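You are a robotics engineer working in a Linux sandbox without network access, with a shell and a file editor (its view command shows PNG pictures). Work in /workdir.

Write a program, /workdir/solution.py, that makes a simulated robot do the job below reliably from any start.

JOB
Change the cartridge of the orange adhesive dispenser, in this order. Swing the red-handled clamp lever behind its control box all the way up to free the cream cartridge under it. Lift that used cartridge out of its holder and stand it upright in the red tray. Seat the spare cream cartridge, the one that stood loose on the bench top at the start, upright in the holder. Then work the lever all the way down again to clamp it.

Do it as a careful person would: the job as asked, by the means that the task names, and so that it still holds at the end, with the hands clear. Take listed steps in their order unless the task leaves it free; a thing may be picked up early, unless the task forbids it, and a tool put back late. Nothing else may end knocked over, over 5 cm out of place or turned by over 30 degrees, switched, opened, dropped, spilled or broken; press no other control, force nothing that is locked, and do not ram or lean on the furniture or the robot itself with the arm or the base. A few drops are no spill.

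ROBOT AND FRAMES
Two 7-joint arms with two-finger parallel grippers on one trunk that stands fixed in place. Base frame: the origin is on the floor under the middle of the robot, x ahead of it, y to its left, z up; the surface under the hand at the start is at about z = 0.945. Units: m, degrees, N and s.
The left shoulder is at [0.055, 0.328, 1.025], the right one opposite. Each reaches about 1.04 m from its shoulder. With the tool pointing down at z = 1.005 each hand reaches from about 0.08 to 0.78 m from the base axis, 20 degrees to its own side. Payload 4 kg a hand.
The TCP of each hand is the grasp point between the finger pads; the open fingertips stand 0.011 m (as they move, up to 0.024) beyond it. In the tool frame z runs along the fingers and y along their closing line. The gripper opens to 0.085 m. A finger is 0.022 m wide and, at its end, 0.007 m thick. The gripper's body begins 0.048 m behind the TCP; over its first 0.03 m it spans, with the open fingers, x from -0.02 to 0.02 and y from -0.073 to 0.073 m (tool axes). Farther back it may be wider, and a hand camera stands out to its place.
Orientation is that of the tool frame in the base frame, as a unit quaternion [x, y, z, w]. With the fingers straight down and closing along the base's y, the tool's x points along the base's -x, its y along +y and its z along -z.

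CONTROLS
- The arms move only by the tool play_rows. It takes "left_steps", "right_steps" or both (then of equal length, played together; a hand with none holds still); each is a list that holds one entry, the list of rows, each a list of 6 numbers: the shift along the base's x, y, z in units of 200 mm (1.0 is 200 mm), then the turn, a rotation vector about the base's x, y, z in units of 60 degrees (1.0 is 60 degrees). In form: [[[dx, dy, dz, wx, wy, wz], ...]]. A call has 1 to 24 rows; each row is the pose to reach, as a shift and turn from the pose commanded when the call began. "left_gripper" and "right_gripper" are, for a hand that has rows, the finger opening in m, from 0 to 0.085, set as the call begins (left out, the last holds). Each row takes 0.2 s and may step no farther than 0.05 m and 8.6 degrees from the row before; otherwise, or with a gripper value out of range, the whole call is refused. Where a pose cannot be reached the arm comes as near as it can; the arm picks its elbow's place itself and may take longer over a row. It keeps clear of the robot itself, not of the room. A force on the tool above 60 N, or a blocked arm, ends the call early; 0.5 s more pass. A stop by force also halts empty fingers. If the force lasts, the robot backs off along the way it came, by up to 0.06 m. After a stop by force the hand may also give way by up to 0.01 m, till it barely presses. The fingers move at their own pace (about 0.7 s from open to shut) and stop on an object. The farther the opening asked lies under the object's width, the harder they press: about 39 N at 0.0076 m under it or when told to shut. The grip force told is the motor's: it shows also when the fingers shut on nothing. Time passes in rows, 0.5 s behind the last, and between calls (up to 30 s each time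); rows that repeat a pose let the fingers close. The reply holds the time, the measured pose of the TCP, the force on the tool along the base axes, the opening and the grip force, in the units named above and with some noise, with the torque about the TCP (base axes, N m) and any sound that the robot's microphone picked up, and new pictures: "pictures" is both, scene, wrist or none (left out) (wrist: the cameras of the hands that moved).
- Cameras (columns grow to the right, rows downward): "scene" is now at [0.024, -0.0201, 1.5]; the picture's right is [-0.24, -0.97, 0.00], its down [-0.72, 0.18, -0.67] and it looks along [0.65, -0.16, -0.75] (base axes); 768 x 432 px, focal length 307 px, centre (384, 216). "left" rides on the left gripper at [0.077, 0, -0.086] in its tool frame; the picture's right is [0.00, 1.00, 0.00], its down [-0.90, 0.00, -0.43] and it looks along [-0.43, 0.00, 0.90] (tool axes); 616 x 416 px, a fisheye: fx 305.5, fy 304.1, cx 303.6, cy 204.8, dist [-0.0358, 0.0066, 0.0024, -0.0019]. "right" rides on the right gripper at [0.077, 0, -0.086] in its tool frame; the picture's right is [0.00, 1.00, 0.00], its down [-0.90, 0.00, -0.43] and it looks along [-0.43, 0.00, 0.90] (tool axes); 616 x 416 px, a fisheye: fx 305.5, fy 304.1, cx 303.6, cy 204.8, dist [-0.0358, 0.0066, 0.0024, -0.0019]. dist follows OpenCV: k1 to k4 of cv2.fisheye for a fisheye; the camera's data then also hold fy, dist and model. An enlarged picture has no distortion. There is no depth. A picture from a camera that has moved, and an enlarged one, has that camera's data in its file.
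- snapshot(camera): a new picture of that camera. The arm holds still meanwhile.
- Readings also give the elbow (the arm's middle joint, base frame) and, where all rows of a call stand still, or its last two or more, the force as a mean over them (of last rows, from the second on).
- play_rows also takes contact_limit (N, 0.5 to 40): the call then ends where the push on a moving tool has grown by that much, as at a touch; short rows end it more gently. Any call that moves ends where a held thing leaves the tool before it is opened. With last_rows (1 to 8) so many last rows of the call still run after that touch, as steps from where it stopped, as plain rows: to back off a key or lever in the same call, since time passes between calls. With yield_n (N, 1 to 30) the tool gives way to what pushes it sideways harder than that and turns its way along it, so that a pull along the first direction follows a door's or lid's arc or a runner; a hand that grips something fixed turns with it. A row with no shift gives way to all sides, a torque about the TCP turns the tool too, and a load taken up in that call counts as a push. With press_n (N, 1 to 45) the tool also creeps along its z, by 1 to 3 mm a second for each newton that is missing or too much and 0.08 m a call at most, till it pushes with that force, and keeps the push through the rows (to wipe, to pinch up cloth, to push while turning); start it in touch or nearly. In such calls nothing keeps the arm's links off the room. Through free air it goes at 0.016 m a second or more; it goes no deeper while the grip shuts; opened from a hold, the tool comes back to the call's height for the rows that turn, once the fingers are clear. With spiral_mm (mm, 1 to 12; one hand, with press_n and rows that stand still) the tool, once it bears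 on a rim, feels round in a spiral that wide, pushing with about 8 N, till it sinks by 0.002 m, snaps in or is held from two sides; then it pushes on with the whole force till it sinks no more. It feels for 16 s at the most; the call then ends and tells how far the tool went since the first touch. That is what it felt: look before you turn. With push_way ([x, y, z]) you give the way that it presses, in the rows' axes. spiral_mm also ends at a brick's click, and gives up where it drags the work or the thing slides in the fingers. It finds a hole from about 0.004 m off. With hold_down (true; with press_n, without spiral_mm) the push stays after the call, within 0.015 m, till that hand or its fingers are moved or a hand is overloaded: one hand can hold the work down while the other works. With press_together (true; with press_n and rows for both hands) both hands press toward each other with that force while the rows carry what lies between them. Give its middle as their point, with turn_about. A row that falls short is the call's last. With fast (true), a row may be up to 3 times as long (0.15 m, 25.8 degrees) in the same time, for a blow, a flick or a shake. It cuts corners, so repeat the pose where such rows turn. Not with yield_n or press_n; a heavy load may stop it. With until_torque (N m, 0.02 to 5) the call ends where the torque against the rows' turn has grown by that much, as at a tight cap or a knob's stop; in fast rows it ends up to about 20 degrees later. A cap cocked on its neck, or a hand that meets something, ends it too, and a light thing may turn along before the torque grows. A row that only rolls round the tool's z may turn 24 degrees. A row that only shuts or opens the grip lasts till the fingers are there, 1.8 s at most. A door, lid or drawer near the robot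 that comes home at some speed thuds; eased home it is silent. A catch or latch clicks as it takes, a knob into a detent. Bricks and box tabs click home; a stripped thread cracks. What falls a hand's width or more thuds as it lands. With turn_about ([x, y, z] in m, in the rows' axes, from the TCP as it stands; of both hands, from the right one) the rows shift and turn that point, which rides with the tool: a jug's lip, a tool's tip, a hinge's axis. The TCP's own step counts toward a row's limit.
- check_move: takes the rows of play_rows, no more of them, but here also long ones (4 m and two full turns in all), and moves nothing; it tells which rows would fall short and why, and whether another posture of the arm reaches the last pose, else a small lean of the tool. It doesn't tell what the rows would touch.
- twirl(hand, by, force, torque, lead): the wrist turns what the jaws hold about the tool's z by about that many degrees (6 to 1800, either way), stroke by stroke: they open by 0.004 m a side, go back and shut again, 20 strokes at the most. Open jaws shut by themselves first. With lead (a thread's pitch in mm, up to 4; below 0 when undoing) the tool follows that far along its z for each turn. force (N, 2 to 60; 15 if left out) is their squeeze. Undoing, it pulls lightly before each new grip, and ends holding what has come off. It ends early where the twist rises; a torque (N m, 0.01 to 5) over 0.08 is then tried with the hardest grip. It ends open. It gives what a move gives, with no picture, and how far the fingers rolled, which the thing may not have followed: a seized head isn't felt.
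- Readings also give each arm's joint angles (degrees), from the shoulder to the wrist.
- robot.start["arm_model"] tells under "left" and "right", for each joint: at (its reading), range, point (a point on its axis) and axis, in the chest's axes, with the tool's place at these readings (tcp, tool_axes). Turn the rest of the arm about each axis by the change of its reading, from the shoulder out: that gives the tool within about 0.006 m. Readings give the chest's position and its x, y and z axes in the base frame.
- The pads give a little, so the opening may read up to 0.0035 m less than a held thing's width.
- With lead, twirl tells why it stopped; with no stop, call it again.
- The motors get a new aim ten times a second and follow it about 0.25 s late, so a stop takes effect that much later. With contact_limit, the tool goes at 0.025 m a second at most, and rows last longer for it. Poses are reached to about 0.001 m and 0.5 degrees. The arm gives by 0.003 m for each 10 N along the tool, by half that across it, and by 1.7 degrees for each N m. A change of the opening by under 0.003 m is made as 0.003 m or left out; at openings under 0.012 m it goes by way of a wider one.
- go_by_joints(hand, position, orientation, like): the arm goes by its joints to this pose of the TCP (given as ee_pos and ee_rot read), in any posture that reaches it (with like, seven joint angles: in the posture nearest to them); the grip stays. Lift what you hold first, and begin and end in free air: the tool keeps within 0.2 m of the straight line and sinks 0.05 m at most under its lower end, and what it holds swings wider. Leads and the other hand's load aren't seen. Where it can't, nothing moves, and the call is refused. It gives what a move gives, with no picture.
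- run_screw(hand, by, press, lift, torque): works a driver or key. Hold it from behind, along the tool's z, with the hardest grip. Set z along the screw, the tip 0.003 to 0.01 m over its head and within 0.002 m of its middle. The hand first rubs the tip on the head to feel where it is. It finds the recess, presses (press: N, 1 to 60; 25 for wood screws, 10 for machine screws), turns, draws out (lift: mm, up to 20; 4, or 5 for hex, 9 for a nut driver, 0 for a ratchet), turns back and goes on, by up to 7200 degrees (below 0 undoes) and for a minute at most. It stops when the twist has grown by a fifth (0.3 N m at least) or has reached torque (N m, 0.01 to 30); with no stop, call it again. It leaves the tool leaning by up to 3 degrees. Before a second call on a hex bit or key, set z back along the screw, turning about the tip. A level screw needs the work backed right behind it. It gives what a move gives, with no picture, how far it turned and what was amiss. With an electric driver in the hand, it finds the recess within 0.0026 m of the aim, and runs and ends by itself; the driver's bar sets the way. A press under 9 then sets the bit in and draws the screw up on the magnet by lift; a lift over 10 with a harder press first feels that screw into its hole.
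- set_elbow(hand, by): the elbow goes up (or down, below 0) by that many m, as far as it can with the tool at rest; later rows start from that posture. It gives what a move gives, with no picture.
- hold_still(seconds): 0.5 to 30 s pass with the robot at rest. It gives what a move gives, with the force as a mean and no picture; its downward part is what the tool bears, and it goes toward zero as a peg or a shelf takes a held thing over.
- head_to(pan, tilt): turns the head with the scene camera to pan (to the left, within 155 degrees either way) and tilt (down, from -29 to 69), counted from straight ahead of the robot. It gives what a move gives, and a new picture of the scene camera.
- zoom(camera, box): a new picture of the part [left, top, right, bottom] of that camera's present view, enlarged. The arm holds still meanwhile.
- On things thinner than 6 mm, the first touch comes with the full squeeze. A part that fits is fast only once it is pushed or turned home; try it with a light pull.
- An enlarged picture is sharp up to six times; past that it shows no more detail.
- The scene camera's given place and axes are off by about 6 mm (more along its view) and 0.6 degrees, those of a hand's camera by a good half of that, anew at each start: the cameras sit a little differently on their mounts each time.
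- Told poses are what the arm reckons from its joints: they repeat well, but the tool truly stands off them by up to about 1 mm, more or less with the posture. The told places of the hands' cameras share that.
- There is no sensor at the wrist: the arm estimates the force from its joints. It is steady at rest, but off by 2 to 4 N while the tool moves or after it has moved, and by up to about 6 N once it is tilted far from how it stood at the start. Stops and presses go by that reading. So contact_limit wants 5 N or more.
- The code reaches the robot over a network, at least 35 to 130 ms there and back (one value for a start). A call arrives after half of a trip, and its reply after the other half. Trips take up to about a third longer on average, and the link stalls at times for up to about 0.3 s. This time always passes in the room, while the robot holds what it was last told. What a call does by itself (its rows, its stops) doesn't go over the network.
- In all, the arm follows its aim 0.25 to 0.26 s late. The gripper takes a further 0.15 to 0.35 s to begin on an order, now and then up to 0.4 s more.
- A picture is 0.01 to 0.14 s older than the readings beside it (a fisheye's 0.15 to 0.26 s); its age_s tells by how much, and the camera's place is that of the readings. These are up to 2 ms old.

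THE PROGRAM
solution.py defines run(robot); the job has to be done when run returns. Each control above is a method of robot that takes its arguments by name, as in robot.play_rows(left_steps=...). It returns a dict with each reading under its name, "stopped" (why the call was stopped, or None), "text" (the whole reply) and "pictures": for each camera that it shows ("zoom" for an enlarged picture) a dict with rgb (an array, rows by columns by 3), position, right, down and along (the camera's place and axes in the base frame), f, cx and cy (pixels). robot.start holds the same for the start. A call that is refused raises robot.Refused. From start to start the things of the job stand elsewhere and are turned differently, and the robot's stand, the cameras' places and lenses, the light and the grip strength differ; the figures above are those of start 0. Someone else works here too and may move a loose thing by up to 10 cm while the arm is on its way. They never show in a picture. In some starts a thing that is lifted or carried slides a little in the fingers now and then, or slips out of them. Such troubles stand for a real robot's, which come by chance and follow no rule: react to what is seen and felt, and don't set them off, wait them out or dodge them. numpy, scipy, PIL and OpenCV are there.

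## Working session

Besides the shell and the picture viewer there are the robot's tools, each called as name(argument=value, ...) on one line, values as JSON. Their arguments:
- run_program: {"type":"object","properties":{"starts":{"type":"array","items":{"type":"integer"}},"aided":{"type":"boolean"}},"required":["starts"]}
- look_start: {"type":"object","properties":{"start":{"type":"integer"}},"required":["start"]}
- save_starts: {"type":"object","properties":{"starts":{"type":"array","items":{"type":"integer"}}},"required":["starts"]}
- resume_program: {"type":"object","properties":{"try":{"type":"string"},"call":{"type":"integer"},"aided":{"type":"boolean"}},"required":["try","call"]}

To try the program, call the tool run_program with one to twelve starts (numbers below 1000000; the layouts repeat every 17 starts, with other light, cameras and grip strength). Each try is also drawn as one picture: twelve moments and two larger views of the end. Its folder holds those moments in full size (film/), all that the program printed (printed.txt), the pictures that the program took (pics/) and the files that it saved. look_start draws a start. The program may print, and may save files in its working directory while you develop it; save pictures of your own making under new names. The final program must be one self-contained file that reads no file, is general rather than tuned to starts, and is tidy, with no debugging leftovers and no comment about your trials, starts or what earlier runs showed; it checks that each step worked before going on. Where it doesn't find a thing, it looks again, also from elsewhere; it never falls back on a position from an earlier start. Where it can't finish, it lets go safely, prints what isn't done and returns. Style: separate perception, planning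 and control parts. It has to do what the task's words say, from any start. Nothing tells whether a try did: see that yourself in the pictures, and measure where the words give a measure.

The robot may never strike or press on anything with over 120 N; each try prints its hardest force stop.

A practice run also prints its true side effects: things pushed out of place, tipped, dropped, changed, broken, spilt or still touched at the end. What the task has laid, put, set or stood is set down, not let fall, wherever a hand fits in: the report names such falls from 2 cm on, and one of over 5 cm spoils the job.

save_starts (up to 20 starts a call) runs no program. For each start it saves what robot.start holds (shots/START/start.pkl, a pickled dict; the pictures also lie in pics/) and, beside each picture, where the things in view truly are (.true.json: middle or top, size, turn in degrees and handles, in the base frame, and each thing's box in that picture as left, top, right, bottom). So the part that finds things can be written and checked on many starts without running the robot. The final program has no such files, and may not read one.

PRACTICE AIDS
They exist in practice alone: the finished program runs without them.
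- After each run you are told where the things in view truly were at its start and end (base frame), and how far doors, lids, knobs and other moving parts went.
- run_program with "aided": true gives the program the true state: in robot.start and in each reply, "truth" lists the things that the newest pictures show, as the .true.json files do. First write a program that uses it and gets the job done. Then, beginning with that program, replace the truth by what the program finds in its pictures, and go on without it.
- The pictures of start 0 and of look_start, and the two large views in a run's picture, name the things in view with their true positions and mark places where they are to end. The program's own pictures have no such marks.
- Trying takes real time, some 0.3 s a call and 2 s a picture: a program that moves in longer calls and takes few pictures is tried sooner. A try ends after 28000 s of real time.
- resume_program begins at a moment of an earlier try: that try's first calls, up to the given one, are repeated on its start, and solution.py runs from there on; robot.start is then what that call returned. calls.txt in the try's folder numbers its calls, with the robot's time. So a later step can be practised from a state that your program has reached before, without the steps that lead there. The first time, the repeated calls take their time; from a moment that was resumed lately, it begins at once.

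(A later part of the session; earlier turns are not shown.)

```bash
cd /workdir; cat src/a_geometry.py src/b_shapes.py
```

```text
"""Changes the cartridge of the adhesive dispenser with the right arm and its hand camera.

Lengths are in metres, angles in degrees and poses in the base frame unless said otherwise.
The parts: geometry, shapes, perception, planning, control, and the job that ties them together.
"""
import copy
import itertools
from collections import namedtuple

import cv2
import numpy as np
from scipy import ndimage
from scipy.spatial import ConvexHull
from scipy.spatial.transform import Rotation

# ======================================================================================
# Geometry
# ======================================================================================

X, Y, Z = np.eye(3)


def turn(axis, degrees):
    return Rotation.from_rotvec(np.asarray(axis, float) * np.radians(degrees)).as_matrix()


def rotvec(matrix):
    return Rotation.from_matrix(matrix).as_rotvec(degrees=True)


def length(v):
    return np.linalg.norm(v, axis=-1)


def unit(v):
    return v / np.maximum(length(v), 1e-12)[..., None]


def angle_between(a, b):
    return float(np.degrees(np.arccos(np.clip(unit(a) @ unit(b), -1, 1))))


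def swing(a, b):
    """The smallest rotation that takes direction a to direction b."""
    return turn(unit(np.cross(a, b)), angle_between(a, b))


def grid(*axes):
    return np.array(list(itertools.product(*axes)), float)


class Pose:
    """A rigid placement: position p and rotation matrix R."""

    def __init__(self, p=(0, 0, 0), R=np.eye(3)):
        self.p, self.R = np.array(p, float), np.array(R, float)

    def __matmul__(self, other):
        return Pose(self(other.p), self.R @ other.R)

    def __call__(self, points):
        return np.asarray(points, float) @ self.R.T + self.p

    def inverse(self):
        return Pose(-self.p @ self.R, self.R.T)

    def shifted(self, by):
        return Pose(self.p + by, self.R)

    def nudged(self, six):
        """Shifted and turned in its own axes."""
        return self @ Pose(six[:3], turn(six[3:], 1))

    def backed(self, distance):
        return self.shifted(-distance * self.R[:, 2])

    def gap(self, other):
        """The distance and the angle to another pose."""
        return length(self.p - other.p), length(rotvec(self.R.T @ other.R))

    @property
    def yaw(self):
        return float(np.degrees(np.arctan2(self.R[1, 0], self.R[0, 0])))

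    @property
    def tilt(self):
        return angle_between(self.R[:, 2], Z)


class Solid:
    """A convex body: its bounding planes, and points spread along its edges."""

    def __init__(self, corners, colour=None, spacing=0.004):
        hull = ConvexHull(corners)
        self.colour, self.middle = colour, hull.points.mean(axis=0)
        self.planes = np.unique(hull.equations.round(6), axis=0)
        rows = []
        for i, around in enumerate(hull.neighbors):
            for j in around[around > i]:
                first, second = hull.equations[i, :3], hull.equations[j, :3]
                if first @ second < 0.9999:
                    a, b = hull.points[np.intersect1d(hull.simplices[i], hull.simplices[j])]
                    count = max(1, round(length(b - a) / spacing))
                    rows += [(a + (b - a) * (k + 0.5) / count, unit(b - a), first, second) for k in range(count)]
        self.edge_points, self.edge_ways, self.normals_a, self.normals_b = np.array(rows).transpose(1, 0, 2)
        self.sharp = np.sum(self.normals_a * self.normals_b, axis=1) < 0.85

    def distance(self, points):
        """A lower bound of the distance to each point; negative inside."""
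        return (points @ self.planes[:, :3].T + self.planes[:, 3]).max(axis=-1)

    def surface(self, spacing=0.016):
        """Points on the edges and faces."""
        low, high = self.edge_points.min(axis=0), self.edge_points.max(axis=0)
        inner = grid(*(np.linspace(a, b, 2 + int((b - a) / spacing)) for a, b in zip(low, high)))
        return np.vstack([self.edge_points, inner[np.abs(self.distance(inner)) < 0.002]])

    def entry(self, eye, rays, skin=0.0004):
        """How far along each ray from the eye the body begins; infinite for a miss."""
        height = self.planes[:, :3] @ eye + self.planes[:, 3] + skin
        slope = rays @ self.planes[:, :3].T
        crossing = -height / np.where(np.abs(slope) < 1e-12, 1e-12, slope)
        enter = np.where(slope < 0, crossing, 0).max(axis=-1)
        leave = np.where(slope >= 0, crossing, np.inf).min(axis=-1)
        return np.where(enter < leave, enter, np.inf)


def box(x, y, z, chamfer=0.0, **options):
    """A block that spans the three ranges."""
    corners = grid(x, y, z)
    inward = np.sign(corners.mean(axis=0) - corners)
    return Solid(np.vstack([corners + chamfer * inward * (1 - axis) for axis in np.eye(3)]), **options)


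def rod(a, b, radius, sides=24, **options):
    way = unit(np.subtract(b, a))
    across = unit(np.cross(way, X if abs(way[0]) < 0.9 else Y))
    spokes = [radius * turn(way, 360 * k / sides) @ across for k in range(sides)]
    return Solid([end + spoke for end in (a, b) for spoke in spokes], **options)


def placed(solids, pose):
    return [(solid, pose) for solid in solids]


def clearance(points, parts):
    """How far each point is from the nearest of the placed solids."""
    return np.min([solid.distance(pose.inverse()(points)) for solid, pose in parts], axis=0)


# ======================================================================================
# Shapes
# ======================================================================================

# The cartridge, about the middle of its foot.
CARTRIDGE_WIDTH = 0.056
CARTRIDGE_MIDDLE = 0.065 * Z
CAP_MIDDLE = 0.139 * Z
CARTRIDGE = [box((-0.028, 0.028), (-0.028, 0.028), (0, 0.130), 0.008, colour="pale"),
             rod((0, 0, 0.130), (0, 0, 0.145), 0.012, colour="cap")]

# The tray, about the middle of its underside, x along its length.
TRAY_FLOOR, TRAY_RIM = 0.004, 0.040
TRAY_INSIDE = np.array([0.086, 0.056])
TRAY = Solid(np.vstack([grid((-0.093, 0.093), (-0.063, 0.063), [0]),
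                        grid((-0.096, 0.096), (-0.066, 0.066), (TRAY_RIM - 0.005, TRAY_RIM))]), colour="red")
TRAY_WALLS = [box(side * np.array([0.088, 0.096]), (-0.066, 0.066), (0, TRAY_RIM)) for side in (-1, 1)] + \
             [box((-0.096, 0.096), side * np.array([0.058, 0.066]), (0, TRAY_RIM)) for side in (-1, 1)]

# The dispenser, about the middle of the holder's seat, x toward the lever's post.
SEAT_HEIGHT, JAW_HEIGHT = 0.020, 0.039
JAWS = [box(side * np.array([0.032, 0.045]), (-0.018, 0.018), (0, JAW_HEIGHT), 0.002) for side in (-1, 1)] + \
       [box((-0.018, 0.018), side * np.array([0.032, 0.045]), (0, JAW_HEIGHT), 0.002) for side in (-1, 1)]
SEAT = box((-0.055, 0.090), (-0.050, 0.050), (-SEAT_HEIGHT, 0))
POST = box((0.062, 0.088), (-0.013, 0.013), (0, 0.160), 0.002)
HOLDER = [*JAWS, SEAT, POST]
CONTROL_BOX = [box((-0.232, -0.130), (-0.090, 0.070), (-SEAT_HEIGHT, 0.152)),
               box((-0.250, -0.230), (-0.093, 0.073), (0.140, 0.154)),
               box((-0.250, -0.230), (-0.075, 0.050), (0.010, 0.050))]
TURNTABLE = [box((-0.21, 0.08), (0.08, 0.30), (-SEAT_HEIGHT, 0.040)),
             rod((-0.10, 0.19, 0.040), (-0.10, 0.19, 0.056), 0.085)]
CURING_PLATE = box((-0.34, -0.08), (-0.46, -0.205), (-SEAT_HEIGHT, 0.07))
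KEEP_OUT = [box((-0.09, 0.075), (0.165, 0.215), (0.15, 0.35)),      # nozzle
            box((0.040, 0.075), (0.175, 0.205), (0, 0.15)),         # its stand
            box((0.06, 0.15), (0.02, 0.20), (0.14, 0.35)),          # hose
            box((-0.36, -0.34), (-0.29, -0.23), (0, 0.045)),        # dial of the curing plate
            box((-0.60, 0.30), (-1.0, 1.0), (-0.2, -SEAT_HEIGHT)),  # bench
            box((0.19, 0.30), (-1.0, 1.0), (0, 1.0)),               # wall
            box((-0.30, 0.19), (0.55, 1.0), (0, 0.30)),             # equipment to the left
            box((-0.30, 0.19), (-1.0, -0.46), (0, 0.20))]           # stock to the right
FREE_BENCH = grid((-0.42, -0.37, -0.32), np.arange(-0.12, 0.40, 0.05), [-SEAT_HEIGHT])

# The lever, about its pivot. Its angle counts from the clamped, level position.
PIVOT = np.array([0.075, 0, 0.175])
LEVER_UP = 100
HANDLE_MIDDLE = np.array([-0.137, -0.041, 0])
LEVER = [rod((-0.137, -0.008, 0), (-0.137, -0.074, 0), 0.0097, colour="red"),
         box((-0.147, 0.008), (-0.008, 0.008), (-0.006, 0.006), 0.0015),
         rod((-0.075, 0, -0.006), (-0.075, 0, -0.030), 0.0145)]

# The robot's trunk and left shoulder, in the base frame.
TRUNK = [rod((0, 0, 0.6), (0, 0, 1.6), 0.08, sides=12, spacing=0.1),
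         rod((0.055, 0.328, 0.6), (0.055, 0.328, 1.1), 0.06, sides=12, spacing=0.1)]

# The hand, in the tool frame.
OPEN = 0.085
CAMERA_PLACE, CAMERA_SIGHT = np.array([0.077, 0, -0.086]), unit(np.array([-0.22, 0, 1]))
PALM = [box((-0.020, 0.020), (-0.040, 0.040), (-0.078, -0.048), spacing=0.012),
        rod((0, 0, -0.078), (0, 0, -0.31), 0.046, sides=12, spacing=0.02)]
HAND_FITTINGS = [box((0.04, 0.095), (-0.022, 0.022), (-0.11, -0.08), spacing=0.01),
                 box((-0.065, 0.085), (-0.045, 0.045), (-0.15, -0.11), spacing=0.012),
                 box((-0.065, -0.04), (-0.022, 0.022), (-0.12, -0.08), spacing=0.012)]


def fingers(opening):
    inner, tip = opening / 2, 0.011 + 0.013 * np.sqrt(max(0.0, 1 - opening / OPEN))
    solids = []
    for side in (-1, 1):
        solids.append(box((-0.011, 0.011), side * (inner + np.array([0, 0.009])), (tip - 0.05, tip), spacing=0.008))
        solids.append(Solid(np.vstack([grid((-0.02, 0.02), side * (inner + np.array([0, 0.03])), [tip - 0.05]),
                                       grid((-0.02, 0.02), side * np.array([0.02, 0.066]), [-0.085])]), spacing=0.01))
    return solids


def lever_pose(station, angle):
    return station @ Pose(PIVOT, turn(Y, angle))
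```

```bash
cd /workdir; cat src/d_planning.py
```

```text
# ======================================================================================
# Planning
# ======================================================================================

DOWN = np.diag([-1.0, 1.0, -1.0])
SHOULDER = np.array([0.055, -0.328, 1.025])
UPPER_ARM, FOREARM, WRIST_BEHIND_TCP = 0.421, 0.314, 0.31
SHORTEST_REACH, LONGEST_REACH, SHARPEST_BEND = 0.27, 0.727, 114
STANDOFF = 0.075        # the hand comes in and leaves along its fingers over this distance
HOVER = 0.06            # a cartridge is lifted and lowered straight over this height
AROUND_CARTRIDGE, AROUND_HANDLE, CAGING_HANDLE = 0.080, 0.045, 0.023

# Ways to hold a cartridge: the fingers' slant to its axis, the height on it, how far the TCP stays back, a cost.
# All keep the cartridge's corners clear of the links behind the finger pads.
HOLDS = [(20, 0.112, 0, 0), (5, 0.112, 0, 0.4), (35, 0.111, 0.006, 0.5), (50, 0.110, 0.009, 1.0),
         (65, 0.108, 0.009, 1.0), (80, 0.090, 0.007, 1.2), (95, 0.085, 0.005, 1.6),
         (110, 0.065, 0.011, 2.0), (125, 0.030, 0.014, 2.2), (145, 0.019, 0.006, 2.4)]
# The side that the hand comes from, how far askew to it, and which way round the hand is.
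APPROACHES = grid(range(0, 360, 90), (0, -15, 15), (0, 180))

# Where a cartridge may be set down, in order of preference; from the last two it is picked up anew.
WHERE_IT_BELONGS, STANDING_ASIDE, LYING_ASIDE = STAGES = range(3)
ROOM_AROUND = box((-0.048, 0.048), (-0.048, 0.048), (-0.02, 0.165), spacing=0.02).surface(0.03)

# The hand waits at `ready`, works at `work` and goes on to `after`.
Plan = namedtuple("Plan", "ready work after")


def hand_rotation(yaw=0, lean=0, roll=0):
    """Fingers down, rolled about the vertical, leaning forward, and all that turned by yaw."""
    return turn(Z, yaw) @ turn(Y, -lean) @ turn(Z, roll) @ DOWN


def heading(pose):
    return np.degrees(np.arctan2(*(pose.p - SHOULDER)[1::-1]))


def attitude(pose):
    """The hand's lean (about x and y) and its spin, unwrapped so that no turn crosses the wrist's stop."""
    lean = swing(-Z, pose.R[:, 2])
    stop = heading(pose) + 40
    return np.array([*rotvec(lean)[:2], stop - (stop - Pose(R=lean.T @ pose.R @ DOWN).yaw) % 360])


def between(start, goal, step, turn_step):
    """Poses in even steps after start, up to the goal."""
    first, change = attitude(start), attitude(goal) - attitude(start)
    count = int(max(1, np.ceil(length(goal.p - start.p) / step), np.ceil(length(change) / turn_step)))
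    poses = []
    for part in np.arange(1, count + 1) / count:
        about_x, about_y, spin = first + part * change
        poses.append(Pose(start.p + part * (goal.p - start.p), turn([about_x, about_y, 0], 1) @ turn(Z, spin) @ DOWN))
    return poses


def through(poses, step, turn_step):
    return [pose for start, goal in zip(poses, poses[1:]) for pose in between(start, goal, step, turn_step)]


def stretch(pose):
    return pose.backed(WRIST_BEHIND_TCP).p - SHOULDER


def wrist_bend(pose):
    """The angle between the fingers and the forearm while the elbow is at its highest."""
    span, way = length(stretch(pose)), unit(stretch(pose))
    along = (UPPER_ARM ** 2 - FOREARM ** 2 + span ** 2) / (2 * span)
    elbow = along * way + np.sqrt(max(0.0, UPPER_ARM ** 2 - along ** 2)) * unit(Z - way[2] * way)
    return angle_between(stretch(pose) - elbow, pose.R[:, 2])


def in_reach(pose):
    return (SHORTEST_REACH < length(stretch(pose)) < LONGEST_REACH and wrist_bend(pose) < SHARPEST_BEND
            and -290 < attitude(pose)[2] - heading(pose) < 20)


def retreat(pose):
    """The pose drawn back along the fingers, as far as the reach allows."""
    poses = (pose.backed(part * STANDOFF) for part in (1, 0.7, 0.4))
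    return next((back for back in poses if length(stretch(back)) < LONGEST_REACH + 0.003), pose)


def strain(pose, start):
    """A cost for the hand's attitude: far from the easy one, or from that at the start."""
    easy = np.array([0, -20, heading(pose) - 35])
    return length(attitude(pose) - easy) / 120 + length(attitude(pose) - attitude(start)) / 240


def hand_points(opening, grip=None):
    """Points on the hand and what it holds, with room for that to slide."""
    points = [solid.surface() for solid in fingers(opening) + PALM + HAND_FITTINGS]
    if grip:
        points += [grip(CARTRIDGE[0].surface()[::2] - slide * Z) for slide in (0, 0.012)]
    return np.vstack(points)


def room(points, poses, obstacles):
    """The clearance of the points, given in the tool frame, at each pose."""
    return clearance(np.array([pose(points) for pose in poses]), obstacles).min(axis=1)


def raised(pose, height):
    """The pose at that height, drawn toward the shoulder as far as the reach demands."""
    pose = Pose([*pose.p[:2], height], pose.R)
    arm = stretch(pose)
    excess = length(arm[:2]) - np.sqrt(max(0.0, (LONGEST_REACH - 0.005) ** 2 - arm[2] ** 2))
    return pose.shifted(-max(0.0, excess) * unit(arm * [1, 1, 0]))


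def routes(start, goal, points, obstacles, floor):
    """Ways to the goal, roomy and low ones first. Long ones keep all of the points above the floor height."""
    ends = room(points, [start, goal], obstacles)
    heights = max(start.p[2], goal.p[2]) + np.arange(0, 0.25, 0.015)
    ways = [[start, goal]] + [[start, raised(start, z), raised(goal, z), goal] for z in heights]
    for margin in (0.022, 0.012, 0.004):
        for way in ways:
            crossing = between(*way[len(way) // 2 - 1:][:2], 0.03, 10)
            if length((goal.p - start.p)[:2]) > 0.1 and min(pose(points)[:, 2].min() for pose in crossing) < floor:
                continue
            poses = through(way, 0.02, 10)
            places = np.array([pose.p for pose in poses])
            near_ends = np.minimum(ends[0] + 0.1 * length(places - start.p), ends[1] + 0.1 * length(places - goal.p))
            longest = max(LONGEST_REACH, length(stretch(start)), length(stretch(goal))) + 0.001
            if all(length(stretch(pose)) < longest for pose in poses) and \
                    np.all(room(points, poses, obstacles) > np.minimum(margin, near_ends - 0.003)):
                yield way[1:]


def viewpoints(scene, target, start, points, lowest):
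    """Hand poses that show the target, steep and easy ones first."""
    options = []
    for lean, roll, distance in grid((0, 15, 30, 45), (0, -45, -90, -135, -180), (0.34, 0.42, 0.50)):
        R = hand_rotation(heading(Pose(target)) / 3, lean, roll)
        sight = R @ CAMERA_SIGHT
        tool = Pose(target - distance * sight - R @ CAMERA_PLACE, R)
        if tool.p[2] > lowest and in_reach(tool):
            hidden = clearance(target - np.outer(np.arange(0.03, 0.3, 0.01), sight), scene.housings()).min() < 0
            options.append((angle_between(sight, -Z) / 25 + strain(tool, start) + 3 * distance + 2 * hidden, tool))
    for _, tool in sorted(options, key=lambda option: option[0]):
        if room(points, [tool], scene.obstacles())[0] > 0.025:
            yield tool


def on_handle(station, angle):
    """The hand's pose with the fingers round the lever's handle; it leans further where the reach is short."""
    handle = lever_pose(station, angle)(HANDLE_MIDDLE - 0.009 * Y)
    poses = [Pose(handle, hand_rotation(station.yaw, 42 + 0.04 * angle + extra, -90)).backed(0.006) for extra in range(20)]
    return next((pose for pose in poses if length(stretch(pose)) < LONGEST_REACH), poses[-1])


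def destinations(scene, name, stage):
    """Poses for the cartridge at this stage, each with a cost."""
    if stage == WHERE_IT_BELONGS and name == "spare":
        return [(0, scene.station @ Pose(R=turn(Z, yaw))) for yaw in range(0, 360, 90)]
    if stage == WHERE_IT_BELONGS:
        return [(0, scene.tray @ Pose(TRAY_FLOOR * Z, turn(Z, yaw))) for yaw in range(0, 360, 10)]
    obstacles, options = scene.obstacles(without=name) + placed([TRAY], scene.tray), []
    for spot in scene.station(FREE_BENCH):
        if stage == STANDING_ASIDE:
            poses = [Pose(spot, turn(Z, yaw)) for yaw in (0, 30, 60)]
        else:
            poses = [Pose(spot + CARTRIDGE_WIDTH / 2 * Z, turn(Z, heading(Pose(spot)) + yaw) @ turn(Y, -90))
                     @ Pose(-CARTRIDGE_MIDDLE) for yaw in (-70, -35, 0, 35, 70)]
        for pose in poses:
            if clearance(np.maximum(pose(ROOM_AROUND), [-1, -1, spot[2] + 0.015]), obstacles).min() > 0:
                cost = 2 * length((spot - scene.cartridges[name].p)[:2]) + 4 * max(0, length(spot - SHOULDER) - 0.55)
                options += [(cost, pose @ Pose(R=turn(Z, roll))) for roll in range(0, 360, 90)]
    return options


def placings(scene, name, grip, start, targets):
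    """Plans to set down the cartridge, held with this grip, at one of the targets; the best first."""
    obstacles, hand = scene.obstacles(without=name), hand_points(AROUND_CARTRIDGE)
    options = [(cost, target @ grip.inverse()) for cost, target in targets]
    options = [(cost + strain(tool, start), tool) for cost, tool in options if tool.R[2, 2] < 0.1 and in_reach(tool)]
    for least, most in ((0.012, np.inf), (0.003, 0.012)):
        for _, tool in sorted(options, key=lambda option: option[0]):
            plan = Plan(tool.shifted(HOVER * Z), tool, tool.backed(STANDOFF))
            if in_reach(plan.ready) and in_reach(plan.after) and \
                    least < room(hand, [*plan, *through(plan, 0.03, 10)], obstacles).min() <= most:
                yield plan


def squared(grip):
    """The cartridge's pose in the tool frame once the fingers have centred it and lie flat on its sides."""
    side = max([*grip.R[:, :2].T, *-grip.R[:, :2].T], key=lambda normal: normal[1])
    turned = Pose(R=swing(side, Y)) @ grip
    return turned.shifted(-turned.p[1] * Y)


def graspings(scene, name, start, tried):
    """Plans to pick up a cartridge: first those after which it can go straight to where it belongs.

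    Hand poses like those that were tried before come later.
    """
    cartridge, obstacles, hand = scene.cartridges[name], scene.obstacles(without=name), hand_points(AROUND_CARTRIDGE)
    options = []
    for (slant, height, back, cost), (face, askew, roll) in itertools.product(HOLDS, APPROACHES):
        tool = cartridge @ Pose(height * Z, hand_rotation(face + askew, slant, roll)).backed(back)
        cost += abs(askew) / 15
        if tool.R[2, 2] < -0.4 and in_reach(tool) and in_reach(tool.backed(STANDOFF)):
            spare_room = room(hand, [tool.backed(part * STANDOFF) for part in (0, 0.3, 0.6, 1)], obstacles).min()
            repeats = sum(np.all(np.less(tool.gap(other), (0.02, 8))) for other in tried)
            if spare_room > 0.001:
                options.append((repeats, cost + strain(tool, start) + 150 * max(0, 0.008 - spare_room), tool))
    for repeats, stage in itertools.product(sorted({option[0] for option in options}), STAGES):
        targets = destinations(scene, name, stage)
        for _, _, tool in sorted((option for option in options if option[0] == repeats), key=lambda option: option[1]):
            grip = squared(tool.inverse() @ cartridge)
            load = np.vstack([hand, grip(CARTRIDGE[0].surface())])
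            lifts = [[tool.shifted(part * HOVER * way) for part in (0.3, 0.6, 1)] for way in (Z, -tool.R[:, 2])]
            lifts = [lift for lift in lifts if in_reach(lift[-1]) and room(load, lift, obstacles).min() > -0.004]
            if lifts and next(placings(scene, name, grip, tool, targets), None):
                yield Plan(tool.backed(STANDOFF), tool, lifts[0][-1])
```

```bash
cd /workdir; cat src/e_control.py src/f_job.py
```

```text
# ======================================================================================
# Control
# ======================================================================================

class Setback(Exception):
    """A step did not work, but a fresh attempt may."""


class Failure(Exception):
    """The job cannot go on."""


class Arm:
    """One arm with its gripper and hand camera."""

    def __init__(self, robot, side):
        self.robot, self.side, self.reading = robot, side, robot.start
        self.loaded = False

    def read(self, name):
        return self.reading[f"{self.side}_{name}"]

    @property
    def pose(self):
        return Pose(self.read("ee_pos"), Rotation.from_quat(self.read("ee_rot")).as_matrix())

    @property
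    def opening(self):
        return self.read("grip_width")

    @property
    def squeezes(self):
        return self.opening > 0.015 and self.read("finger_force") > 5

    @property
    def twisted(self):
        """Whether the elbow or the wrist has wandered far from the usual posture."""
        _, _, upper_arm, _, forearm, wrist, _ = self.read("joint angles")
        return abs(upper_arm) > 70 or abs(forearm) > 70 or wrist < 0

    def ask(self, control, **arguments):
        try:
            return getattr(self.robot, control)(**arguments)
        except self.robot.Refused as refusal:
            raise Setback(f"the robot refused ({refusal})") from None

    def order(self, control, **arguments):
        """Gives an order, keeps its readings and watches that the load stays in the fingers."""
        self.reading = self.ask(control, **arguments)
        if self.loaded and (self.opening < CARTRIDGE_WIDTH - 0.012 or "left the tool" in (self.reading["stopped"] or "")):
            self.loaded = False
            raise Setback("the cartridge slipped out of the fingers")

    def steps(self, poses):
        """The poses as rows from where the hand is; the turns are kept continuous past half a turn."""
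        rows, last = [], np.zeros(3)
        for pose in poses:
            short = rotvec(pose.R @ self.pose.R.T)
            last = min((short, short - 360 * unit(short)), key=lambda way: length(way - last))
            rows.append([*((pose.p - self.pose.p) / 0.2).tolist(), *(last / 60).tolist()])
        return {f"{self.side}_steps": [rows]}

    def reaches(self, poses):
        rows = through([self.pose, *poses], 0.06, 12)
        rows = [rows[round(i)] for i in np.linspace(0, len(rows) - 1, min(len(rows), 24))]
        return "every row is in reach" in self.ask("check_move", **self.steps(rows))["text"]

    def play(self, poses, **options):
        """Goes through closely spaced poses; tells whether it came through without a stop."""
        for first in range(0, len(poses), 20):
            bridge = between(self.pose, poses[first], 0.04, 7)[:-1]
            if len(bridge) > 3:
                raise Setback("the arm fell behind its way")
            self.order("play_rows", **self.steps(bridge + poses[first:first + 20]), **options)
            if self.reading["stopped"]:
                return False
        return True

    def follow(self, way):
        """Moves through free air by way of these poses, and makes sure that it has arrived."""
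        for _ in range(3):
            rows = []
            for start, goal in zip([self.pose, *way], way):
                rows += (rows[-1:] if start.gap(goal)[0] > 0.005 else []) + between(start, goal, 0.035, 6)
            if not self.play(rows):
                raise Setback(f"the arm was stopped ({self.reading['stopped']})")
            distance, angle = self.pose.gap(way[-1])
            if distance < 0.002 and angle < 1.2:
                return
            if distance > 0.03:
                break
            way = way[-1:]
        if distance > 0.006 or angle > 3:
            raise Setback("the arm fell short of its aim")

    def back_off(self):
        self.play(between(self.pose, retreat(self.pose), 0.025, 6))

    def feel(self, goal, limit):
        """Moves slowly to the goal; tells whether it came there without meeting a push of that many newtons."""
        return self.play(between(self.pose, goal, 0.005, 2), contact_limit=limit)

    def set_fingers(self, opening):
        self.loaded = False
        self.order("play_rows", **self.steps([self.pose] * 2), **{f"{self.side}_gripper": opening})

    def grasp(self):
        """Shuts the fingers; tells whether they hold something as wide as a cartridge."""
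        self.set_fingers(0.0)
        self.order("hold_still", seconds=0.6)
        self.loaded = self.squeezes and abs(self.opening - CARTRIDGE_WIDTH) < 0.003
        return self.loaded

    def change_posture(self, goal, like):
        quaternion = Rotation.from_matrix(goal.R).as_quat().tolist()
        self.order("go_by_joints", hand=self.side, position=goal.p.tolist(), orientation=quaternion, like=like)

    def picture(self):
        self.order("hold_still", seconds=0.5)
        return self.ask("snapshot", camera=self.side)["pictures"][self.side]


# ======================================================================================
# The job
# ======================================================================================

STEPS = ["swing the lever up", "stand the used cartridge in the tray", "seat the spare cartridge", "clamp it"]
MOST_STEPS, LEVER_TOLERANCE = 30, 2

# Where each hand waits, with joint angles that tell the arm's posture there.
LEFT_PARKED, LEFT_POSTURE = Pose([-0.285, 0.917, 1.25], hand_rotation(120, 35, 90)), [-120, 30, 0, 40, 0, 77, 90]
HOME, HOME_POSTURE = Pose([0.35, -0.22, 1.235], hand_rotation(-10, 10)), [25, 0, 0, 80, 5, 100, 145]

# Hand poses for the first looks, and for close looks at the dispenser (in its frame).
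SURVEY = [Pose([x, y, 1.22], hand_rotation(-5, lean)) for x, y, lean in
          [(0.40, -0.18, 22), (0.40, 0.0, 22), (0.38, 0.16, 22), (0.32, -0.05, 10), (0.40, -0.34, 22), (0.47, -0.15, 28)]]
CLOSE_LOOKS = [Pose([-0.09, 0, 0.28], hand_rotation(0, 28)), Pose([-0.06, -0.11, 0.28], hand_rotation(15, 30, -100))]

# Places to look at, in the dispenser's frame: the bench in front of it, and the nooks around it.
BENCH_PLACES = np.array([[-0.38, y, 0] for y in (0.20, -0.05, 0.40, -0.25, 0.08, 0.30, -0.15)])
NOOKS = np.array([[-0.06, -0.10, 0], [-0.08, 0.04, 0], [0.10, -0.05, 0], [-0.10, 0.20, 0.05], [-0.20, -0.15, 0],
                  [-0.20, -0.30, 0.07], [0.0, -0.28, 0], [-0.15, 0.38, 0], [-0.18, 0, 0.18]])
EITHER_SIDE = np.array([-0.05 * Y, 0.05 * Y])


class Job:
    """Carries out the steps; each one looks before it acts and checks its result."""

    def __init__(self, robot):
        self.arm, self.idle_arm = Arm(robot, "right"), Arm(robot, "left")
        self.scene, self.mount = None, np.zeros(6)
        self.held, self.grip, self.tried = None, None, []
        self.surveyed, self.lever_raised, self.set_down, self.tray_checked = False, False, set(), False

    # ---- looking and getting about

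    def look(self):
        """A view from where the hand is; if it holds a cartridge, that is measured too."""
        view = View(self.arm.picture(), self.arm.pose, self.arm.opening, self.mount)
        if self.held:
            grip = find_grip(view.behind(self.scene.pockets()), self.grip)
            if grip is None:
                raise Setback("the cartridge cannot be made out in the fingers")
            self.grip, self.scene.cartridges[self.held] = grip, view.tool @ grip
            view = view.behind(placed(CARTRIDGE, view.tool @ grip))
        return view.behind(self.scene.housings()) if self.scene else view

    def body(self):
        return hand_points(self.arm.opening, self.grip if self.held else None)

    def travel(self, goal, onward=()):
        """Goes to the goal if there is a clear way from which the arm also reaches the onward poses."""
        floor = self.scene.bench + (0.33 if self.scene.lost else 0.16)
        ways = routes(self.arm.pose, goal, self.body(), self.scene.obstacles(without=self.held), floor)
        way = next((way for way in itertools.islice(ways, 3) if self.arm.reaches([*way, *onward])), None)
        if way:
            self.arm.follow(way)
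        return way is not None

    def go_home(self):
        """Brings the empty hand up and back, and the arm into its usual posture."""
        if self.travel(HOME) or self.travel(raised(self.arm.pose, HOME.p[2])):
            self.arm.change_posture(HOME, HOME_POSTURE)
        else:
            self.arm.back_off()

    def looks_at(self, targets):
        """Yields a view of each target that the hand can get a sight of."""
        for target in targets:
            lowest = self.scene.bench + (0.35 if self.scene.lost else 0.29)
            poses = viewpoints(self.scene, target, self.arm.pose, self.body(), lowest)
            if any(self.travel(pose) for pose in itertools.islice(poses, 6)):
                yield self.look()

    def line_up(self, plans_from, observe):
        """Brings the hand to where the best plan begins, anew until a look from there confirms that plan."""
        last = None
        for _ in range(7):
            plans = itertools.islice(plans_from(last.ready if last else self.arm.pose), 16)
            plan = next((plan for plan in plans if self.travel(plan.ready, plan[1:])), None)
            if plan is None:
                raise Setback("the hand finds no clear way")
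            if last and np.all(np.less(plan.work.gap(last.work), (0.015, 8))):
                return plan
            last = plan
            observe()
        raise Setback("things keep moving")

    # ---- finding things

    def survey(self):
        for arm, pose, posture in [(self.idle_arm, LEFT_PARKED, LEFT_POSTURE), (self.arm, HOME, HOME_POSTURE)]:
            arm.follow([Pose([*arm.pose.p[:2], pose.p[2]], arm.pose.R)])
            arm.change_posture(pose, posture)
        self.scene, views = None, []
        for pose in SURVEY:
            self.arm.follow([pose])
            views.append(self.look())
            station = find_station(views) if len(views) > 1 else None
            if station:
                self.scene = Scene(station)
                break
        else:
            raise Failure("the dispenser with its clamped cartridge was not found")
        views = [view.behind(self.scene.housings()) for view in views]
        self.find_loose_things(list(views))
        self.measure_station(views)
        self.surveyed = True

    def find_loose_things(self, views):
        scene = self.scene
        for view in self.looks_at(scene.station(BENCH_PLACES)):
            views.append(view)
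            if not scene.update_tray([view]):
                scene.update_tray(views)
            for pose in scene.new_cartridges(views, standing=True) or scene.new_cartridges([view], standing=True):
                if apart(pose, scene.station) > 0.08:
                    scene.cartridges.setdefault("spare", pose)
            if scene.tray and "spare" in scene.cartridges:
                return
        raise Failure("the spare cartridge was not found" if scene.tray else "the tray was not found")

    def measure_station(self, views):
        """Fixes the dispenser's pose, and with it the camera's mounting, from close by."""
        scene = self.scene
        for pose in [*(scene.station @ look for look in CLOSE_LOOKS), on_handle(scene.station, 0).backed(STANDOFF)]:
            if self.travel(raised(pose, pose.p[2])):
                views.append(self.look())
                fit = fit_station(views, scene.station, self.mount)
                if fit.support < 0.5:
                    raise Setback("the dispenser does not look as expected")
                scene.station, self.mount = fit.value
                scene.cartridges["used"] = scene.station

    def see_tray(self, views=()):
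        """Measures the tray anew, from the given views or else from wherever it shows."""
        scene = self.scene
        others = self.looks_at([scene.tray.p, *scene.station(BENCH_PLACES)])
        if not any(scene.update_tray([view]) for view in itertools.chain(views, others)):
            raise Failure("the tray was not found again")

    def see_cartridge(self, name, views=()):
        """Measures a cartridge anew, from the given views or else from above; if it does not show, it is lost."""
        scene = self.scene
        others = self.looks_at(scene.cartridges[name](CARTRIDGE_MIDDLE) + EITHER_SIDE)
        if not any(scene.update_cartridge(name, view) for view in itertools.chain(views, others)):
            scene.lost.add(name)
            raise Setback(f"the {name} cartridge is not where it was")

    def search(self):
        """Looks round for the lost cartridges, however they lie, and closely at each that shows."""
        scene, views, found = self.scene, [], []
        for name in set(scene.cartridges) - scene.lost:
            if scene.lever > LEVER_UP / 2:
                self.see_cartridge(name)
        last = np.array([*scene.cartridges[min(scene.lost)](CARTRIDGE_MIDDLE)[:2], scene.bench + 0.03])
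        places = sorted(scene.station(np.vstack([BENCH_PLACES, NOOKS])), key=lambda place: length(place - last))
        for view in self.looks_at([last, *places]):
            views.append(view)
            for hint in scene.new_cartridges(views[-3:], standing=False, besides=found)[:2]:
                if len(found) < len(scene.lost):
                    close = list(self.looks_at(hint(CARTRIDGE_MIDDLE) + EITHER_SIDE))
                    found += scene.new_cartridges([*close, view], standing=False, besides=found)[:1]
            if len(found) >= len(scene.lost):
                scene.identify(found)
                return self.see_tray()
        raise Failure(f"the {' and the '.join(scene.lost)} cartridge was not found again")

    # ---- the lever

    def see_lever(self):
        """Measures the lever's angle from in front of its handle, or else from further off."""
        scene = self.scene
        for angle, distance in [(scene.lever, STANDOFF), (scene.lever, 1.6 * STANDOFF), (LEVER_UP / 2, 2 * STANDOFF)]:
            if self.travel(on_handle(scene.station, angle).backed(distance)):
                seen = lever_angle(self.look(), scene.station)
                if seen is not None:
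                    scene.lever = seen
                    return
        raise Setback("the lever cannot be made out")

    def swing_lever(self, target):
        """Leads the handle between loosely shut fingers along its arc and presses it against the stop."""
        arm, scene = self.arm, self.scene
        arm.set_fingers(AROUND_HANDLE)
        self.see_lever()
        for push in (10, 20, 30, 40):
            if abs(scene.lever - target) < LEVER_TOLERANCE:
                return
            start, way = scene.lever, np.sign(target - scene.lever)
            at_handle = on_handle(scene.station, start)
            if not self.travel(at_handle.backed(STANDOFF), [at_handle]):
                raise Setback("the hand finds no clear way to the lever")
            if arm.feel(at_handle, 12):
                arm.set_fingers(CAGING_HANDLE)
                if arm.play([on_handle(scene.station, angle) for angle in np.arange(start, target - 6 * way, 3 * way)]):
                    arm.play([on_handle(scene.station, target + way * past) for past in range(-4, 9, 2)
                              if way * (target - start) + past > 0], contact_limit=push)
                arm.set_fingers(AROUND_HANDLE)
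                scene.lever = target
            arm.back_off()
            self.see_lever()
        if abs(scene.lever - target) >= LEVER_TOLERANCE:
            raise Failure(f"the lever stays at {scene.lever:.0f} degrees")

    # ---- the cartridges

    def pick(self, name):
        arm, scene = self.arm, self.scene
        arm.set_fingers(AROUND_CARTRIDGE)
        plan = self.line_up(lambda start: graspings(scene, name, start, self.tried),
                            lambda: self.see_cartridge(name, [self.look()]))
        self.tried.append(plan.work)
        expected = plan.work.inverse() @ scene.cartridges[name]
        grip = arm.feel(plan.work, 10) and find_grip(self.look().behind(scene.pockets()), expected)
        if not grip or length(grip(0.1 * Z) - expected(0.1 * Z)) > 0.008 or not arm.grasp():
            arm.set_fingers(AROUND_CARTRIDGE)
            arm.back_off()
            raise Setback(f"the fingers did not get round the {name} cartridge")
        self.held, self.grip = name, squared(grip)
        self.set_down.discard(name)
        if not arm.feel(plan.work.shifted((plan.after.p - plan.work.p) * 0.7), 25):
            self.let_go()
            raise Setback(f"the {name} cartridge does not come free")
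        arm.follow([plan.after])
        self.look()

    def placings(self, start, stages):
        """The best few plans of each stage for the cartridge in the hand."""
        for stage in stages:
            targets = destinations(self.scene, self.held, stage)
            yield from itertools.islice(placings(self.scene, self.held, self.grip, start, targets), 5)

    def put(self, name):
        """Sets the held cartridge where it belongs, or on a free spot if this grip does not allow that."""
        arm, scene = self.arm, self.scene

        def observe():
            view = self.look()
            if name == "used" and length((view.tool.p - scene.tray.p)[:2]) < 0.08:
                self.see_tray([view])

        for _ in range(4):
            plan = self.line_up(lambda start: self.placings(start, STAGES), observe)
            target = plan.work @ self.grip
            arm.feel(plan.work.shifted(-0.012 * Z), 8)
            self.look()
            reached = scene.cartridges[name]
            if (reached(CARTRIDGE_MIDDLE) - target(CARTRIDGE_MIDDLE))[2] < 0.005 and reached.gap(target)[1] < 8:
                self.set_down.add(name)
                self.let_go()
                return self.see_cartridge(name, [self.look()])
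            arm.follow([plan.ready])
        raise Setback(f"the {name} cartridge does not go down into its place")

    def let_go(self):
        name, self.held = self.held, None
        self.scene.cartridges[name] = upright_if_nearly(self.arm.pose @ self.grip)
        self.arm.set_fingers(AROUND_CARTRIDGE)
        self.arm.back_off()

    def free_hand(self):
        """After a setback: lowers what the hand still holds till it rests, lets go, and forgets where it is."""
        arm, scene = self.arm, self.scene
        if self.held is None:
            return
        try:
            if arm.loaded:
                any(self.travel(plan.ready, [plan.work]) for plan in self.placings(arm.pose, STAGES[1:]))
            if arm.squeezes:
                arm.feel(Pose([*arm.pose.p[:2], scene.bench + 0.03], arm.pose.R), 8)
        except Setback as setback:
            print(f"Setback: {setback}.")
        scene.lost.add(self.held)
        self.let_go()

    # ---- the whole

    def placed_well(self, name):
        return name in self.set_down and self.scene.in_place(name)

    def advance(self):
        """Does the first thing that is still to do; false if there is none."""
        scene = self.scene
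        if not self.surveyed:
            self.survey()
        elif scene.lost:
            self.search()
        elif not self.placed_well("spare") and abs(scene.lever - LEVER_UP) >= LEVER_TOLERANCE:
            self.swing_lever(LEVER_UP)
        elif not (self.placed_well("used") and self.placed_well("spare")):
            self.lever_raised = True
            name = "spare" if self.placed_well("used") else "used"
            self.pick(name)
            self.put(name)
        elif abs(scene.lever) >= LEVER_TOLERANCE:
            self.swing_lever(0)
        elif not self.tray_checked:
            self.see_tray()
            self.see_cartridge("used", [self.look()])
            self.tray_checked = True
        else:
            return False
        return True

    def work(self):
        upset = False
        for _ in range(MOST_STEPS):
            try:
                if self.scene and (upset or self.arm.twisted):
                    self.free_hand()
                    self.go_home()
                upset = False
                if not self.advance():
                    return
            except Setback as setback:
                print(f"Setback: {setback}.")
                upset = True
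        raise Failure("there were too many setbacks")

    def withdraw(self):
        """Leaves the hand empty and clear of the work."""
        if self.scene:
            self.free_hand()
            self.go_home()

    def undone(self):
        done = [self.lever_raised, self.placed_well("used"), self.placed_well("spare"),
                self.placed_well("spare") and abs(self.scene.lever) < LEVER_TOLERANCE]
        return [step for step, finished in zip(STEPS, done) if not finished]


def run(robot):
    job = Job(robot)
    for part in (job.work, job.withdraw):
        try:
            part()
        except (Failure, Setback) as problem:
            print(f"Stopped: {problem}.")
    print(f"Not done: {'; '.join(job.undone())}." if job.undone() else "The cartridge is changed and clamped.")
```

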